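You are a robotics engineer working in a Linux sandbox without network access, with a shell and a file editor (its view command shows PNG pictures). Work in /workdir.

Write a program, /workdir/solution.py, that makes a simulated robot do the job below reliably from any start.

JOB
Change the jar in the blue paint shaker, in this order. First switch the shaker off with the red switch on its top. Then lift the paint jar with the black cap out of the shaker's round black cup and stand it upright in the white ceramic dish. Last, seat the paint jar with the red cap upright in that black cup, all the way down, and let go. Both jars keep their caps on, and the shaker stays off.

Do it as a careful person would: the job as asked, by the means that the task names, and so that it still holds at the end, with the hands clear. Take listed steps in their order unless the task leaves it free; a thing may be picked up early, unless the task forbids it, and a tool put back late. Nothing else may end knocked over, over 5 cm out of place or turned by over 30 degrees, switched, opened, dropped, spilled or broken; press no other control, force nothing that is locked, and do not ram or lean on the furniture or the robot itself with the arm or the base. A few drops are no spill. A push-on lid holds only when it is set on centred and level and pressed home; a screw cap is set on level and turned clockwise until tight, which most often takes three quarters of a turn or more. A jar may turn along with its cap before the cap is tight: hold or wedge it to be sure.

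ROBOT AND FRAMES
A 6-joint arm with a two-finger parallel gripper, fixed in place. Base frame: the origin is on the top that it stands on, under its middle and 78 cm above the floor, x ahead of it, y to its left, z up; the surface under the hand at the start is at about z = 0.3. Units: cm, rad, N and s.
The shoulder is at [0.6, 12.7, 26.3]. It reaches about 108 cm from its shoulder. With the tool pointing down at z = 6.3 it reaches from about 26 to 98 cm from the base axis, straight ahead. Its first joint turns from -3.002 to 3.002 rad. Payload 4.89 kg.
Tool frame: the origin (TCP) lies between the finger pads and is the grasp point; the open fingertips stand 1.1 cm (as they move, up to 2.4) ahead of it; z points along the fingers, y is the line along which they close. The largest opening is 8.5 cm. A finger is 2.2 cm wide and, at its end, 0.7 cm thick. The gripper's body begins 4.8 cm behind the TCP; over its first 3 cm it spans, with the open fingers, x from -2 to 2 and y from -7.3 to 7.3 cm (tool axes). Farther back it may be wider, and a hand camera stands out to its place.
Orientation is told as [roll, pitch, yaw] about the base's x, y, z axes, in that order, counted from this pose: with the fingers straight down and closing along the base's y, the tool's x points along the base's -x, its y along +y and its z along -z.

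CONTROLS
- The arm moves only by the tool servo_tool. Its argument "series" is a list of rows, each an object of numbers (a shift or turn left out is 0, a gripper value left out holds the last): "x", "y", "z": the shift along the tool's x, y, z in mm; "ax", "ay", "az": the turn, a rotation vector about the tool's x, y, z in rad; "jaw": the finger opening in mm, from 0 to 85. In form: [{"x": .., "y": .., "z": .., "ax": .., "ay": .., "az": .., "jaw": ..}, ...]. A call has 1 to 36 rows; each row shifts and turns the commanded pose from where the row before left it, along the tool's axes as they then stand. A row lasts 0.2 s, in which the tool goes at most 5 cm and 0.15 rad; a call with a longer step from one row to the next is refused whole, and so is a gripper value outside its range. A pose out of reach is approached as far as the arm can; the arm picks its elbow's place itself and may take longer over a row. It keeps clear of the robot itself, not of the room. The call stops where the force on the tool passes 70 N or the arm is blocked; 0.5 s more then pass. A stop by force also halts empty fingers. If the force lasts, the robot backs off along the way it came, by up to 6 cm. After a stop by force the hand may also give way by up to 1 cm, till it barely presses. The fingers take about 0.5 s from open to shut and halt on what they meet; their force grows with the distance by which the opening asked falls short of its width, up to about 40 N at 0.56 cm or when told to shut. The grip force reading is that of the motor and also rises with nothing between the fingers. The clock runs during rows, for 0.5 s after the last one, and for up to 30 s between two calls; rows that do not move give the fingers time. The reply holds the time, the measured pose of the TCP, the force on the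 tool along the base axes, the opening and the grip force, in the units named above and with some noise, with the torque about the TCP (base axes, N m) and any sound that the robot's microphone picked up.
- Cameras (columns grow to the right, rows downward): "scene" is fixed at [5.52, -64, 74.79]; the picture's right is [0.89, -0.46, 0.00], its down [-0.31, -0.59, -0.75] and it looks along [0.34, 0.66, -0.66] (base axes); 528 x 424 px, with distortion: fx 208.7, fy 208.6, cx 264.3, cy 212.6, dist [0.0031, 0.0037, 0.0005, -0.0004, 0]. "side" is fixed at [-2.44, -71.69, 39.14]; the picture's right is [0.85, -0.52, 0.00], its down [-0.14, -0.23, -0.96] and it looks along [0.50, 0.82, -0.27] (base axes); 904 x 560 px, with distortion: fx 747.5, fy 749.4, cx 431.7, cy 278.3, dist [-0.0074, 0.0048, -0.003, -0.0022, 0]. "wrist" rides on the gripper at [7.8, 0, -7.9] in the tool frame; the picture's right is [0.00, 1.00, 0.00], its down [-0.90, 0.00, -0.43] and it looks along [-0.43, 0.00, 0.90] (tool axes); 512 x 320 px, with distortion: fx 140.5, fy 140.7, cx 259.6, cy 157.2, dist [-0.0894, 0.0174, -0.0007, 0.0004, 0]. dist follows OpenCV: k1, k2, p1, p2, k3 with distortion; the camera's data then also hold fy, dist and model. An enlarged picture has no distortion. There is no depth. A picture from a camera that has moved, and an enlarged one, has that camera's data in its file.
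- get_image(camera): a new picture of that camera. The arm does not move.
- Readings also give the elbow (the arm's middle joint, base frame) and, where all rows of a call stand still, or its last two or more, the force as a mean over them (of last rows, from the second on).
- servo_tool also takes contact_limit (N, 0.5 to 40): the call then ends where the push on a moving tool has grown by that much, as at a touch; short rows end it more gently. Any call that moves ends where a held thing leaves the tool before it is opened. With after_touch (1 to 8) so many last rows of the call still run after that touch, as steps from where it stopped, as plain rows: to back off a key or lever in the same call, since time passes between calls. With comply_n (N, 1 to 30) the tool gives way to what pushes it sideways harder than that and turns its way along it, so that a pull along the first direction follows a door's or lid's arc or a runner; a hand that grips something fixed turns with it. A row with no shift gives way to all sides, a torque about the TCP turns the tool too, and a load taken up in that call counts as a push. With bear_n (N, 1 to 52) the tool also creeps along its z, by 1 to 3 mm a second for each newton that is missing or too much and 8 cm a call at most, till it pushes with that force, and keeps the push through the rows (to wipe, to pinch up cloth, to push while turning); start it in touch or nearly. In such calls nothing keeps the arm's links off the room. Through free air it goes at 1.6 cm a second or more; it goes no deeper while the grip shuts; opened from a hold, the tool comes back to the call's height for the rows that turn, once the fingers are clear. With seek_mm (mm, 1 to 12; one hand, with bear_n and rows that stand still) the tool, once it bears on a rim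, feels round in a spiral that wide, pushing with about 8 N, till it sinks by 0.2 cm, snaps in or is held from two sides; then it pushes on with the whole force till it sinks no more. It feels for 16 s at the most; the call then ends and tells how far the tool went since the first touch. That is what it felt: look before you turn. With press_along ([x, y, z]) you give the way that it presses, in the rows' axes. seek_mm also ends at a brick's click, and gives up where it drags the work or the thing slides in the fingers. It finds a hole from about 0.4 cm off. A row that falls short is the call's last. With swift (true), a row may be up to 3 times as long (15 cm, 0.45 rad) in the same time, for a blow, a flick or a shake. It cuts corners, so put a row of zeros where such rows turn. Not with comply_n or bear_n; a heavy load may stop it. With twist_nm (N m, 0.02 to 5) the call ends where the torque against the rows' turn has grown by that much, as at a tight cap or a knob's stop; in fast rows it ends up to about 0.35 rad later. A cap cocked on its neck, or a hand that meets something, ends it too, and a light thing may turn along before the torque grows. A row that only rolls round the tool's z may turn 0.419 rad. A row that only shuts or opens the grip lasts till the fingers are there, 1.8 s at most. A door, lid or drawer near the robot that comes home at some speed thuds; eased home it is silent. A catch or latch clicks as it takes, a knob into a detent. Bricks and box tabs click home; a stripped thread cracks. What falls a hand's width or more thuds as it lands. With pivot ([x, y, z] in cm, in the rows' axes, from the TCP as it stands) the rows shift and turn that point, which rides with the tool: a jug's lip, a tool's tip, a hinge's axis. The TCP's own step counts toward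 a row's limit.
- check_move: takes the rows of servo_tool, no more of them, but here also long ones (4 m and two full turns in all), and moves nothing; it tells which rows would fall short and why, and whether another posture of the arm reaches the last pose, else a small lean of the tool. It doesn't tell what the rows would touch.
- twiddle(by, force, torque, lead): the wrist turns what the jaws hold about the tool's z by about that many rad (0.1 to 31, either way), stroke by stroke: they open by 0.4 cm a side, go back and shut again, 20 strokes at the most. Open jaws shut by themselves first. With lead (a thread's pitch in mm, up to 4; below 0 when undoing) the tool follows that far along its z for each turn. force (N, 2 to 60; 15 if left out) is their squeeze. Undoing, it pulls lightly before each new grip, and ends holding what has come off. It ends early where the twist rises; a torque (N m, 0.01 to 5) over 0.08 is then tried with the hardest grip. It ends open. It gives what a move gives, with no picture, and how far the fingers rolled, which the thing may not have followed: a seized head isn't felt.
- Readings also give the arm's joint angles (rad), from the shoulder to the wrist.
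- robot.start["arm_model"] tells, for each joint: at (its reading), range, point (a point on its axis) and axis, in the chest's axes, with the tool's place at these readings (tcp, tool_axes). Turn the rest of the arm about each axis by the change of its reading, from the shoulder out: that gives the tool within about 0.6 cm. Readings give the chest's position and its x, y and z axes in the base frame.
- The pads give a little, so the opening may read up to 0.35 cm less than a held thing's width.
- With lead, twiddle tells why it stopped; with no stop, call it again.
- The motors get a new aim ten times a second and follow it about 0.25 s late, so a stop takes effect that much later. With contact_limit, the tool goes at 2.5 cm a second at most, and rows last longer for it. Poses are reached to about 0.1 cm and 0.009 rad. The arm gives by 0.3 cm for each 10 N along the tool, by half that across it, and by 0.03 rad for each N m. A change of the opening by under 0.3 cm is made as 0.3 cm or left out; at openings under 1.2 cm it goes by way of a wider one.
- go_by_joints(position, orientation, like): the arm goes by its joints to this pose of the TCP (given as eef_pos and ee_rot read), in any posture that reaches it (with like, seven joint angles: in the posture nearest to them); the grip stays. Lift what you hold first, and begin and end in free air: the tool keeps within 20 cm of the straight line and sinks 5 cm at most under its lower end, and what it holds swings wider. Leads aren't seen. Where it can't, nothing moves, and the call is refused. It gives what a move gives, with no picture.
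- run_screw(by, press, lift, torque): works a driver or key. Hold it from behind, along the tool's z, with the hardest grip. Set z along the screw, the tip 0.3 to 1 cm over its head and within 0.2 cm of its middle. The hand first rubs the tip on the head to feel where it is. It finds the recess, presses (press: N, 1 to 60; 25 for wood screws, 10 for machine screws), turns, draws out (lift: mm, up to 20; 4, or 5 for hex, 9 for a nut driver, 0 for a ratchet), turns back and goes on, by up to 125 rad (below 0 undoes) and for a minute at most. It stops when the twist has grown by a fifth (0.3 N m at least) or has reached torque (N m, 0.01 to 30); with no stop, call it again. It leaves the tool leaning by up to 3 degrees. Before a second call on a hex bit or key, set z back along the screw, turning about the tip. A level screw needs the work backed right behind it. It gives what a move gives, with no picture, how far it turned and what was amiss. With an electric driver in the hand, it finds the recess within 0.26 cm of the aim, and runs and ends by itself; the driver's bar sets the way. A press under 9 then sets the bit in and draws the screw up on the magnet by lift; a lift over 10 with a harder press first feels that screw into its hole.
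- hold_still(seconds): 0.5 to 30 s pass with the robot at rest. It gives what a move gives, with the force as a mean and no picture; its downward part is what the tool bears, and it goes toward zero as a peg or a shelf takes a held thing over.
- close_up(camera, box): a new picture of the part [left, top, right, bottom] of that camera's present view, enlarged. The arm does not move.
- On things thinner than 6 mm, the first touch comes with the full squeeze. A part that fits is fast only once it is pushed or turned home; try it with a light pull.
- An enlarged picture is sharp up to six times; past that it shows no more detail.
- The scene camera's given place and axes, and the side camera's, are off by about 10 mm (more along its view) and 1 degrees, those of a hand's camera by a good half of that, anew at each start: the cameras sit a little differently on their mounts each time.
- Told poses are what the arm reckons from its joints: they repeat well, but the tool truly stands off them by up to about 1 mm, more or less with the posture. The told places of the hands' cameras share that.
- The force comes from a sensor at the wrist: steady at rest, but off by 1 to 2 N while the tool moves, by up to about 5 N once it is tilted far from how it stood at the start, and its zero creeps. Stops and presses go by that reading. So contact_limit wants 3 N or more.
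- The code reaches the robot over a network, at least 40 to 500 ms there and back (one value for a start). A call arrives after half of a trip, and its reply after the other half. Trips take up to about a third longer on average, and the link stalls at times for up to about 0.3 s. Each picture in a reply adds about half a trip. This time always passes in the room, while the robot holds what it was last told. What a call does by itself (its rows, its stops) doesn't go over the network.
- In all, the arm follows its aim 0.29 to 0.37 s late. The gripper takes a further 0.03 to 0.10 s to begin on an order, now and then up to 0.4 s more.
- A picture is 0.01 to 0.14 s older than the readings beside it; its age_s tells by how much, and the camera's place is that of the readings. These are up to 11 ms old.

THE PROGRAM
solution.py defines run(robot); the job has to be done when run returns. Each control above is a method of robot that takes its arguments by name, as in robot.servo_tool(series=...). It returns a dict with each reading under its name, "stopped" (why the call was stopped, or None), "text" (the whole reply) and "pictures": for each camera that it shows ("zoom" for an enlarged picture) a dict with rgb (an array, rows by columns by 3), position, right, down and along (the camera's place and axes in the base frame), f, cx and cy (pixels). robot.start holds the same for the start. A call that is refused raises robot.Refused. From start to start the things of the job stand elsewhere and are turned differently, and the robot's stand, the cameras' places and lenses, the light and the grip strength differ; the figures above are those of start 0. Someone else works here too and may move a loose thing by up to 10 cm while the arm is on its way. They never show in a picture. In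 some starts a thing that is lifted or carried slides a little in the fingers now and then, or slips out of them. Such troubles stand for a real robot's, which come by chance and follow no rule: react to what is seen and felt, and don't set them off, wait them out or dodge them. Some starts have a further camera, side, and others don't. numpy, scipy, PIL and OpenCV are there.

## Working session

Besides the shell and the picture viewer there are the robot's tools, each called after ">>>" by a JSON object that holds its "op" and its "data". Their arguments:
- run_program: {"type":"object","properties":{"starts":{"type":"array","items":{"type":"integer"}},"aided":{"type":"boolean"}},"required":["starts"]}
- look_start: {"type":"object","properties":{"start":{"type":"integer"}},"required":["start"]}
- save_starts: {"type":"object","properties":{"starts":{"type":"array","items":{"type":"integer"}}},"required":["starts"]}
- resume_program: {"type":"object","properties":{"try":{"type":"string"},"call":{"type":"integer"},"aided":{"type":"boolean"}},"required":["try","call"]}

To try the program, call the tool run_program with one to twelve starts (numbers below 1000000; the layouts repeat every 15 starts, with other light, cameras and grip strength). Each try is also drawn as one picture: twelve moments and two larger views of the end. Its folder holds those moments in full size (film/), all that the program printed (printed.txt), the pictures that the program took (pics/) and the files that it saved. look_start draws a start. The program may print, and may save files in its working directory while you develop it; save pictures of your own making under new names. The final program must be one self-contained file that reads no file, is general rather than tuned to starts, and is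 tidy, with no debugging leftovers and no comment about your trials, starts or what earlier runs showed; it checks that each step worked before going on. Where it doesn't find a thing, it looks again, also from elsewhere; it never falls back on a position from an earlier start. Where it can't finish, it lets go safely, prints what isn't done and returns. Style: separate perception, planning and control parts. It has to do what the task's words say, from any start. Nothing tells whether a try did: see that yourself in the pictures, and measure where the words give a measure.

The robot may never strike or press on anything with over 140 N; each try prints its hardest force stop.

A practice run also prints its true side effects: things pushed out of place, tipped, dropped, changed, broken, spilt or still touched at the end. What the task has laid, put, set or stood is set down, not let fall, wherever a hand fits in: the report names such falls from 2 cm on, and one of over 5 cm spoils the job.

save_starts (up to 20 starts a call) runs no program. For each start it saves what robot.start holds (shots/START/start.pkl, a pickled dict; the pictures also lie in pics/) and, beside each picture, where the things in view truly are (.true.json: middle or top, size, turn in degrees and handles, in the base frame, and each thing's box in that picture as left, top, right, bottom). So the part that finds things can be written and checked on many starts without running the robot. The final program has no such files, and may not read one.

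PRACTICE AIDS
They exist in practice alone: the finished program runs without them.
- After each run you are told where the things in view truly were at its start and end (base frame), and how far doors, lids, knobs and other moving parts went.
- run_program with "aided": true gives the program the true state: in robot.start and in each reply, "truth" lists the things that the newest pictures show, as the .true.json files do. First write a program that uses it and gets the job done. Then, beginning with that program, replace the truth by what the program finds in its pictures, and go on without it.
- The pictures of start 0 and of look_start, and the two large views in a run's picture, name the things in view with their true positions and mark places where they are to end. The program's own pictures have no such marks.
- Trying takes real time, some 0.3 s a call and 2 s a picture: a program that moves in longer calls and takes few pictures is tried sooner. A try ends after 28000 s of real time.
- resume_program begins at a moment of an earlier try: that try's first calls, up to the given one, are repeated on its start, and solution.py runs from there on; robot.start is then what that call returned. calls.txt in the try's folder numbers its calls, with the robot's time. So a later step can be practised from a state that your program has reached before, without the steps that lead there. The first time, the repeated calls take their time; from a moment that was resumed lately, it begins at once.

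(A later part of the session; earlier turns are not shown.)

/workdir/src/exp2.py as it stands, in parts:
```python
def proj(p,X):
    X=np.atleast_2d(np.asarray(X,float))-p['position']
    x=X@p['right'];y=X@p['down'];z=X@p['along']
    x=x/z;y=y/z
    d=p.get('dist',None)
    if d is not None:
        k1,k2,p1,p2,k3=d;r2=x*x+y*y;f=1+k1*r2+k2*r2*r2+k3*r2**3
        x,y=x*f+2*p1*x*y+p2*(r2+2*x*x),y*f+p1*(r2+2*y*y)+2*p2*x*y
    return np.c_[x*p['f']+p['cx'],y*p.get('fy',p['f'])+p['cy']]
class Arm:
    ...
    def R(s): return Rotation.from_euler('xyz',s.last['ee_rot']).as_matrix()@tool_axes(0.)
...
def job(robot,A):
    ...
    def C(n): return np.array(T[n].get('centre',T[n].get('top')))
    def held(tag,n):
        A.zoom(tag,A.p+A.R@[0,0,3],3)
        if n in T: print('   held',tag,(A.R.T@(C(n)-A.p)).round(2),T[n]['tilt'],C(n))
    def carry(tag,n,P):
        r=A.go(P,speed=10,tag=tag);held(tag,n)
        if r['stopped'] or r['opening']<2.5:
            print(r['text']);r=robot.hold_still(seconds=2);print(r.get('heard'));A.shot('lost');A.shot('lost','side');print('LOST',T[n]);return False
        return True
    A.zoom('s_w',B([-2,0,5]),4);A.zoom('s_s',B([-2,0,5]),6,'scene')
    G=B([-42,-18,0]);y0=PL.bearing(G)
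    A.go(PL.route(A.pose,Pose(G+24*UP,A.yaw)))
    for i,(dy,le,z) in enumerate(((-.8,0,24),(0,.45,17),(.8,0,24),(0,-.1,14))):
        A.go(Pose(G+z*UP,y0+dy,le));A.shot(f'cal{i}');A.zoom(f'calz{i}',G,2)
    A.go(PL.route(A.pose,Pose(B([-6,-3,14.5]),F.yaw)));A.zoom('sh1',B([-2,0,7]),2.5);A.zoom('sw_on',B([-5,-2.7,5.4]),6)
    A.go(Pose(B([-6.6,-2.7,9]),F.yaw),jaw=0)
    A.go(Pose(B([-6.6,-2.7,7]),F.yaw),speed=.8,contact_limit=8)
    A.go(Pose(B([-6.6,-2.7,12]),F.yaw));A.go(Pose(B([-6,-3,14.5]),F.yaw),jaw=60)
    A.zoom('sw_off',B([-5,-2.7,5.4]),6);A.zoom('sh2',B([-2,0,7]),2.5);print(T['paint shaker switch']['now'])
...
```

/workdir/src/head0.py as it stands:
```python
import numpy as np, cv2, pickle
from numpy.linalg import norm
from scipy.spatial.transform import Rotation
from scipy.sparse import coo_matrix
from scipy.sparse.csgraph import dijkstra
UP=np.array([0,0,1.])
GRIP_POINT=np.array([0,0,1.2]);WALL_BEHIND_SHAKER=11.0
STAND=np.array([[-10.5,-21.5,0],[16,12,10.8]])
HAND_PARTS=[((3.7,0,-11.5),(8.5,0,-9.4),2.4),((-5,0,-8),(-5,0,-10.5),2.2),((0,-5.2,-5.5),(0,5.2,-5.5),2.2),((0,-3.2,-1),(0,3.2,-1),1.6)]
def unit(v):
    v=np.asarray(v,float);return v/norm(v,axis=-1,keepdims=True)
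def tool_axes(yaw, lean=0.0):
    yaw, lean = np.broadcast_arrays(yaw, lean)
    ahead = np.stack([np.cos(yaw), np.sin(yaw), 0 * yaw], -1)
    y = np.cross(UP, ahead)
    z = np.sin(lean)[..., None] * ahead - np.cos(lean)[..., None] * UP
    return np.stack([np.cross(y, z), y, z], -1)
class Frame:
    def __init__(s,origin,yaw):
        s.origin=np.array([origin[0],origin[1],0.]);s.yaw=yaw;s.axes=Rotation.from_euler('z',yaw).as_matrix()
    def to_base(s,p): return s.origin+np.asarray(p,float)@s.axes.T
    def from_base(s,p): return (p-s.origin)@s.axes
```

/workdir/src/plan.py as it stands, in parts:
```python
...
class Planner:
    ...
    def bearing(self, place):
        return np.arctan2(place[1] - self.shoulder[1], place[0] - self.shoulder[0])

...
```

>>> {"op": "run_program", "data": {"starts": [0,2,7], "aided": true}}

```text
start 0: the program ran to its end; ended at 88 s after 65 calls; force stops 0; side effects: none; picture: runs/007_start0/film.png
truly, at the start (base frame, cm): paint shaker switch middle [74.0, 17.9, 5.1], turned to 14.0 degrees (shut -14.0, open 14.0); black paint jar middle [75.3, 23.3, 7.8], turned 176.0 degrees; thinner dish middle [36.6, -21.7, 1.3], turned -142.0 degrees; red paint jar middle [53.7, -15.6, 2.5], turned -45.0 degrees; shaker well top [75.4, 23.3, 5.6], turned 178.0 degrees; yellow paint jar cap middle [57.8, 40.9, 5.6], turned -32.0 degrees; white paint jar cap middle [53.1, 45.6, 5.6], turned -39.0 degrees; paint shaker plug middle [73.1, 39.1, 15.0], turned -45.0 degrees; magnifier head middle [13.0, 29.7, 47.4], turned to -0.0 degrees (shut -15.0, open 60.0); cement jar cap middle [53.5, 54.9, 11.3], turned -54.0 degrees; chrome bumper middle [42.8, 28.1, 1.7], turned 48.0 degrees; yellow paint jar middle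 [57.8, 40.9, 3.6], turned -32.0 degrees; paper towel middle [42.2, 28.9, 0.4], its own corners [[25.8, 31.9, 0.4], [43.8, 11.7, 0.4], [58.9, 25.6, 0.4], [39.8, 46.5, 0.3]], 100% lying open; white paint jar middle [53.1, 45.6, 3.6], turned -39.0 degrees; paper towel middle [41.5, 26.8, 0.3], its own corners [[24.7, 28.4, 0.3], [44.3, 10.3, 0.7], [58.7, 24.8, 0.3], [38.6, 43.5, 0.3]], 100% lying open; cement jar middle [53.5, 54.9, 8.9], turned -54.0 degrees
truly, at the end (base frame, cm): paint shaker switch middle [74.0, 17.9, 5.1], turned to -14.0 degrees (shut -14.0, open 14.0); black paint jar middle [36.6, -21.7, 2.6], turned 136.0 degrees; thinner dish middle [36.6, -21.7, 1.2], turned -142.0 degrees; red paint jar middle [75.8, 23.2, 7.8], turned 88.0 degrees; shaker well top [75.8, 23.1, 5.6], turned -63.0 degrees; red paint jar cap middle [75.8, 23.2, 9.8], turned 88.0 degrees; shaker cup middle [75.8, 23.1, 6.1], turned to 57941.6 degrees (shut 0.0, open 360.0); paint shaker middle [74.5, 22.2, 2.4], turned -45.0 degrees; boom middle [65.7, 10.7, 4.9], turned to 0.0 degrees (shut 0.0, open 45.0); model ladder middle [70.2, 14.4, 0.5], turned -44.0 degrees; boom extension middle [62.6, 13.8, 5.0], slid to 0.0 (shut 0.0, open 15.0); model ladder middle [69.0, 12.4, 0.5], turned -43.0 degrees; bench lamp plug middle [90.0, 22.1, 15.0], turned -45.0 degrees; boom turntable middle [73.2, 3.2, 3.0], turned -45.0 degrees; wooden stand middle [73.2, 3.2, 1.4], turned -45.0 degrees; wooden block middle [58.7, 17.7, 2.3], turned -45.0 degrees
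truly, parts that move: paint shaker switch turns from -14 (shut) to 14 (open) degrees: 14 at the start, -14 to 14 on the way, -14 at the end; magnifier head turns from -15 (shut) to 60 (open) degrees: -0 at the start, -0 to -0 on the way, -0 at the end; rear left wheel turns from 0 (shut) to 360 (open) degrees: -0 at the start, -0 to -0 on the way, -0 at the end; rear right wheel turns from 0 (shut) to 360 (open) degrees: -0 at the start, -0 to -0 on the way, -0 at the end; shaker cup turns from 0 (shut) to 360 (open) degrees: 51305.7 at the start, 51305.7 to 57941.7 on the way, 57941.6 at the end; boom turns from 0 (shut) to 45 (open) degrees: 0 at the start, 0 to 0 on the way, 0 at the end; boom extension slides from 0 (shut) to 150 (open) mm: 0 at the start, 0 to 0 on the way, 0 at the end
ch as was asked; the commanded pose now lies on the row's line, as far along as the tool got click
go t 28.6 [72.89, 16.8, 11.99] F [-0.6, 0.0, -0.6] op 0.0 32.3  
go t 30.3 [73.53, 17.06, 14.49] F [-0.8, -0.5, -0.6] op 6.09 0.0  
-14.0
yaw 80.0 80.0
go t 34.2 [76.05, 22.84, 13.99] F [-0.2, -0.7, 0.4] op 6.09 0.0  
go t 36.5 [76.11, 22.82, 10.91] F [-0.5, -0.9, 1.1] op 6.09 0.1  
jaw t 38.2 [76.11, 22.81, 10.98] F [-1.1, -0.9, 1.5] op 3.25 39.7  
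   held bj2 [0.45 0.01 3.17] 0 [75.9 23.1  7.8]
bj3 t 39.4 [76.09, 22.81, 14.94] F [-0.6, -0.2, -0.4] op 3.25 8.8  
   held bj3 [ 0.52 -0.01  3.42] 1 [75.9 23.1 11.5]
yaw 0.0 -80.0
bj4 t 47.8 [47.14, -24.37, 14.86] F [0.3, -0.8, -1.4] op 3.25 40.0  
bj4 t 49.9 [36.18, -21.35, 14.87] F [0.6, -0.9, -1.6] op 3.25 39.5  
   held bj4 [0.59 0.   3.43] 1 [ 36.4 -21.5  11.4]
bj5 t 52.4 [36.39, -21.5, 8.2] F [-0.6, -0.1, -1.3] op 3.25 39.6  
   held bj5 [ 0.61 -0.03  3.46] 1 [ 36.6 -21.7   4.7]
go t 55.0 [36.37, -21.53, 6.09] F [-0.2, -0.2, 0.1] op 3.25 39.4 stopped in row 10: the force on the tool changed by as much as was asked; the commanded pose now lies on the row's line, as far along as the tool got 
   held bj6 [ 0.57 -0.01  3.45] 1 [ 36.6 -21.7   2.6]
jaw t 56.7 [36.37, -21.52, 6.09] F [-0.2, -0.3, -0.3] op 6.03 0.1  
go t 58.4 [36.35, -21.46, 15.0] F [0.1, 0.1, -1.1] op 6.03 0.1  
yaw 10.0 -53.0
go t 61.1 [53.47, -15.58, 14.92] F [0.0, -1.3, -0.4] op 6.03 0.1  
go t 62.4 [53.35, -15.63, 9.69] F [-0.1, -0.6, -0.4] op 6.03 0.1  
go t 65.1 [53.4, -15.52, 5.69] F [-0.2, -0.6, -0.6] op 6.03 0.0  
jaw t 66.8 [53.38, -15.51, 5.74] F [-0.8, -0.8, 0.8] op 3.25 40.2  
   held rj2 [0.49 0.02 3.22] 0 [ 53.7 -15.5   2.5]
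rj3 t 69.1 [53.36, -15.56, 14.91] F [-0.3, -1.0, -2.2] op 3.25 39.2  
   held rj3 [0.37 0.03 3.22] 1 [ 53.8 -15.6  11.7]
rj4 t 76.3 [77.72, 20.42, 14.85] F [-0.2, -0.9, 0.0] op 3.25 39.6  
   held rj4 [ 0.36 -0.04  3.16] 0 [77.5 20.8 11.7]
rj5 t 77.7 [75.94, 22.84, 14.38] F [-0.5, -0.6, 0.5] op 3.25 40.1  
   held rj5 [ 0.49 -0.03  3.16] 1 [75.8 23.1 11.2]
go t 81.3 [75.96, 22.84, 11.03] F [-0.6, -0.3, 1.6] op 3.25 39.9 stopped in row 14: the force on the tool changed by as much as was asked; the commanded pose now lies on the row's line, as far along as the tool got 
   held rj6 [0.38 0.01 3.24] 0 [75.7 23.2  7.8]
jaw t 82.9 [75.96, 22.84, 11.03] F [-0.7, -0.4, 0.6] op 6.03 0.1  
go t 84.0 [75.93, 22.85, 14.76] F [-0.3, -0.3, 0.1] op 6.03 0.1  
go t 87.8 [73.56, 16.98, 14.55] F [0.0, 0.2, -0.4] op 6.03 0.0

start 2: the program crashed; ended at 12 s after 13 calls; force stops 0; side effects: none; picture: runs/007_start2/film.png
truly, at the start (base frame, cm): paint shaker switch middle [40.3, -65.0, 5.1], turned to 14.0 degrees (shut -14.0, open 14.0); black paint jar middle [43.2, -70.2, 7.8], turned -52.0 degrees; thinner dish middle [54.0, 3.5, 1.2], turned -119.0 degrees; red paint jar middle [31.0, -27.0, 2.5], turned 180.0 degrees; shaker well top [43.2, -70.2, 5.6], turned -50.0 degrees; rinsing jar middle [18.0, -44.0, 4.3], turned -180.0 degrees; stirring stick middle [19.2, -57.5, 6.8], turned -176.0 degrees; stirring stick middle [18.0, -57.7, 6.6], turned 180.0 degrees; stirring stick middle [16.8, -57.5, 6.8], turned 176.0 degrees; red paint jar cap middle [31.0, -27.0, 4.5], turned 180.0 degrees; boom turntable middle [30.5, -54.0, 3.0], turned 180.0 degrees; brush pot middle [18.0, -56.0, 4.3], turned -180.0 degrees; wooden stand middle [30.5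, -54.0, 1.4], turned -180.0 degrees; boom middle [41.1, -54.0, 4.9], turned to 0.0 degrees (shut 0.0, open 45.0); mixing cup middle [8.0, -32.0, 2.1], turned -180.0 degrees; styrene strip middle [4.9, -70.6, 23.2], turned 179.0 degrees
truly, at the end (base frame, cm): paint shaker switch middle [40.3, -65.0, 5.1], turned to 14.0 degrees (shut -14.0, open 14.0); black paint jar middle [43.3, -69.8, 7.8], turned 24.0 degrees; thinner dish middle [54.0, 3.5, 1.2], turned -119.0 degrees; red paint jar middle [31.0, -27.0, 2.5], turned 180.0 degrees; shaker well top [43.3, -69.9, 5.6], turned 27.0 degrees; red paint jar cap middle [31.0, -27.0, 4.5], turned 180.0 degrees; wax tin middle [17.0, -20.5, 0.8], turned -180.0 degrees; rinsing jar middle [18.0, -44.0, 4.3], turned -180.0 degrees; mixing cup middle [8.0, -32.0, 2.1], turned -180.0 degrees; cocktail stick middle [39.8, -37.1, 0.4], turned 180.0 degrees; rear left wheel middle [47.5, -25.8, 2.5], turned to -0.0 degrees (shut 0.0, open 360.0); mixing cup middle [1.0, -34.5, 2.1], turned -180.0 degrees; pin drill middle [41.2, -45.7, 0.7], turned 180.0 degrees; boom turntable middle [30.5, -54.0, 3.0], turned 180.0 degrees; wooden stand middle [30.5, -54.0, 1.4], turned -180.0 degrees; fine paint brush middle [-1.1, -26.2, 0.3], turned -179.0 degrees
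truly, parts that move: paint shaker switch turns from -14 (shut) to 14 (open) degrees: 14 at the start, 14 to 14 on the way, 14 at the end; boom turns from 0 (shut) to 45 (open) degrees: 0 at the start, 0 to 0 on the way, 0 at the end; rear left wheel turns from 0 (shut) to 360 (open) degrees: -0 at the start, -0 to -0 on the way, -0 at the end
go t 2.8 [25.05, -28.05, 23.98] F [0.0, 0.3, 0.2] op 8.51 0.0  
go t 7.0 [25.04, -28.05, 23.96] F [0.0, 0.8, -0.3] op 8.51 0.2  
go t 9.9 [25.03, -27.99, 17.75] F [-1.1, -1.1, 0.4] op 8.51 0.1  
go t 11.2 [25.04, -28.0, 17.75] F [-1.1, -0.9, 0.6] op 8.51 0.0  
Traceback (most recent call last):
  File "solution.py", line 261, in run
    try: job(robot,A)
         ~~~^^^^^^^^^
  File "solution.py", line 284, in job
    A.go(Pose(G+z*UP,y0+dy,le));A.shot(f'cal{i}');A.zoom(f'calz{i}',G,2)
    ~~~~^^^^^^^^^^^^^^^^^^^^^^^
  File "solution.py", line 241, in go
    r=s.servo(rows[i:i+36],tag,**k)
  File "solution.py", line 225, in servo
    s.last=r=s.r.servo_tool(series=rows,**k)
             ~~~~~~~~~~~~~~^^^^^^^^^^^^^^^^^
Refused: row 1 steps farther than a row can; nothing moved

start 7: the program ran to its end; ended at 107 s after 65 calls; force stops 0; side effects: none; picture: runs/007_start7/film.png
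truly, at the start (base frame, cm): paint shaker switch middle [70.5, 21.4, 5.1], turned to 14.0 degrees (shut -14.0, open 14.0); black paint jar middle [72.2, 26.6, 7.8], turned -77.0 degrees; thinner dish middle [20.2, -27.8, 1.2], turned 127.0 degrees; red paint jar middle [50.2, -12.0, 2.5], turned -45.0 degrees; shaker well top [72.2, 26.6, 5.6], turned -75.0 degrees; paint shaker plug middle [69.5, 42.6, 15.0], turned -45.0 degrees; black paint jar cap middle [72.2, 26.6, 9.8], turned -77.0 degrees; yellow paint jar cap middle [54.2, 44.5, 5.6], turned -32.0 degrees; boom extension middle [59.1, 17.3, 5.0], slid to 0.0 (shut 0.0, open 15.0); wooden block middle [55.2, 21.2, 2.3], turned -45.0 degrees; headlight bezel middle [45.1, 23.9, 0.6], turned -70.0 degrees; white paint jar cap middle [49.6, 49.1, 5.6], turned -39.0 degrees; headlight bezel middle [42.7, 24.6, 0.6], turned -30.0 degrees; boom middle [62.2, 14.2, 4.9], turned to 0.0 degrees (shut 0.0, open 45.0); chrome bumper middle [39.3, 31.6, 1.7], turned 48.0 degrees; yellow paint jar middle [54.2, 44.5, 3.6], turned -32.0 degrees
truly, at the end (base frame, cm): paint shaker switch middle [70.5, 21.4, 5.1], turned to -14.0 degrees (shut -14.0, open 14.0); black paint jar middle [20.2, -27.8, 2.6], turned -69.0 degrees; thinner dish middle [20.2, -27.8, 1.2], turned 127.0 degrees; red paint jar middle [71.9, 26.8, 7.8], turned 45.0 degrees; shaker well top [71.8, 26.8, 5.6], turned -171.0 degrees; red paint jar cap middle [71.9, 26.8, 9.8], turned 45.0 degrees; shaker cup middle [71.8, 26.8, 6.1], turned to 68993.5 degrees (shut 0.0, open 360.0); paint shaker middle [71.0, 25.7, 2.4], turned -45.0 degrees; boom middle [62.2, 14.2, 4.9], turned to 0.0 degrees (shut 0.0, open 45.0); model ladder middle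 [66.7, 17.9, 0.5], turned -44.0 degrees; boom extension middle [59.1, 17.3, 5.0], slid to 0.0 (shut 0.0, open 15.0); model ladder middle [65.5, 16.0, 0.5], turned -43.0 degrees; bench lamp plug middle [86.5, 25.7, 15.0], turned -45.0 degrees; boom turntable middle [69.6, 6.7, 3.0], turned -45.0 degrees; wooden block middle [55.2, 21.2, 2.3], turned -45.0 degrees; bench lamp cord middle [86.1, 22.4, 3.6]
truly, parts that move: paint shaker switch turns from -14 (shut) to 14 (open) degrees: 14 at the start, -14 to 14 on the way, -14 at the end; boom extension slides from 0 (shut) to 150 (open) mm: 0 at the start, 0 to 0 on the way, 0 at the end; boom turns from 0 (shut) to 45 (open) degrees: 0 at the start, 0 to 0 on the way, 0 at the end; rear left wheel turns from 0 (shut) to 360 (open) degrees: -0 at the start, -0 to -0 on the way, -0 at the end; shaker cup turns from 0 (shut) to 360 (open) degrees: 59999.5 at the start, 59999.5 to 68993.7 on the way, 68993.5 at the end
h as was asked; the commanded pose now lies on the row's line, as far along as the tool got click
go t 35.0 [69.41, 20.3, 11.97] F [-0.3, 0.3, -0.3] op 0.0 16.5  
go t 36.7 [70.08, 20.51, 14.49] F [-1.1, -0.7, 0.1] op 6.05 0.0  
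-14.0
yaw 30.0 30.0
go t 40.1 [71.65, 26.38, 13.95] F [-0.6, -1.1, -0.4] op 6.05 0.1  
go t 42.8 [71.68, 26.44, 11.06] F [0.2, 0.3, -0.3] op 6.05 0.1  
jaw t 45.0 [71.68, 26.44, 11.1] F [-0.8, -0.9, 2.8] op 3.23 23.7  
   held bj2 [ 0.56 -0.05  3.26] 0 [71.8 26.7  7.8]
bj3 t 46.9 [71.73, 26.44, 14.87] F [-0.6, 0.5, -1.1] op 3.23 24.0  
   held bj3 [ 0.63 -0.03  3.21] 1 [71.8 26.6 11.6]
yaw -120.0 -228.0
bj4 t 55.7 [38.94, -23.93, 14.77] F [-0.4, -0.5, -0.6] op 3.23 23.9  
bj4 t 58.8 [20.57, -27.8, 14.86] F [-0.2, -0.4, -1.0] op 3.23 24.0  
   held bj4 [0.56 0.03 3.32] 1 [ 20.3 -27.8  11.5]
bj5 t 62.5 [20.46, -27.89, 8.15] F [-0.8, -0.3, 0.2] op 3.23 23.6  
   held bj5 [0.59 0.01 3.31] 0 [ 20.2 -27.9   4.8]
go t 65.8 [20.5, -27.81, 5.93] F [-0.8, -0.9, 1.0] op 3.23 23.8 stopped in row 10: the force on the tool changed by as much as was asked; the commanded pose now lies on the row's line, as far along as the tool got 
   held bj6 [0.54 0.   3.3 ] 0 [ 20.2 -27.8   2.6]
jaw t 68.0 [20.5, -27.81, 5.93] F [-1.2, -0.8, 0.0] op 6.05 0.1  
go t 70.2 [20.48, -27.78, 14.96] F [-0.7, -0.3, -1.7] op 6.05 0.0  
yaw 0.0 -60.0
go t 77.0 [49.9, -12.07, 14.79] F [-0.2, -1.3, 0.6] op 6.05 0.0  
go t 78.9 [49.97, -11.87, 9.73] F [0.8, 0.4, 1.1] op 6.05 0.0  
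go t 82.2 [49.87, -11.88, 5.58] F [-0.2, -0.4, 1.1] op 6.05 0.0  
jaw t 83.9 [49.84, -11.89, 5.64] F [0.1, -0.3, 2.2] op 3.2 23.2  
   held rj2 [ 0.43 -0.03  3.13] 0 [ 50.2 -12.    2.5]
rj3 t 86.8 [50.02, -11.94, 14.88] F [-0.4, -0.9, -0.6] op 3.2 23.7  
   held rj3 [ 0.44 -0.07  3.06] 1 [ 50.3 -12.1  11.8]
rj4 t 93.5 [70.89, 23.59, 15.05] F [-0.1, -0.2, -0.4] op 3.2 23.6  
   held rj4 [ 0.47 -0.02  3.13] 1 [71.  23.9 11.9]
rj5 t 95.9 [71.71, 26.55, 14.33] F [0.2, -0.4, -0.3] op 3.2 24.0  
   held rj5 [ 0.5  -0.02  3.  ] 1 [71.8 26.8 11.3]
go t 100.0 [71.73, 26.59, 10.92] F [-0.1, -0.2, 0.7] op 3.2 23.4 stopped in row 14: the force on the tool changed by as much as was asked; the commanded pose now lies on the row's line, as far along as the tool got 
   held rj6 [ 0.57 -0.01  3.08] 1 [71.8 26.8  7.8]
jaw t 102.3 [71.73, 26.59, 10.92] F [-0.1, -0.1, 0.2] op 6.0 0.0  
go t 103.6 [71.69, 26.48, 14.81] F [-0.4, 0.3, -0.3] op 6.0 0.0  
go t 106.5 [70.07, 20.51, 14.47] F [0.2, 0.2, -0.4] op 6.0 0.0
```

```bash
cd /workdir/src; python3 - <<'E'
s=open('exp2.py').read()
s=s.replace("def proj(p,X):","""import builtins
LOG=open('log.txt','w')
def print(*a):
    builtins.print(*a,file=LOG,flush=True)
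    if str(a[0]).strip().startswith(('!!','LOST')): builtins.print(*a)
def proj(p,X):""",1)
s=s.replace("G=B([-42,-18,0]);y0=PL.bearing(G)","y0=PL.bearing(B([-42,-18,0]));G=np.array([6+50*np.cos(y0),50*np.sin(y0),0])")
s=s.replace("        if n in T: print('   held'","        if n in T and tag[2]!='2' and abs((A.R.T@(C(n)-A.p))[2]-A.z)>.17: print('!! slid',tag,A.z,(A.R.T@(C(n)-A.p)).round(2),T[n]['tilt'])\n        A.z=(A.R.T@(C(n)-A.p))[2].round(2)\n        if n in T: print('   held'")
s=s.replace("print('LOST',T[n])","print('LOST',tag,r['stopped'],T[n])")
open('exp2.py','w').write(s)
E
cat head0.py plan.py exp2.py > ../solution.py
```

```text
(no output)
```

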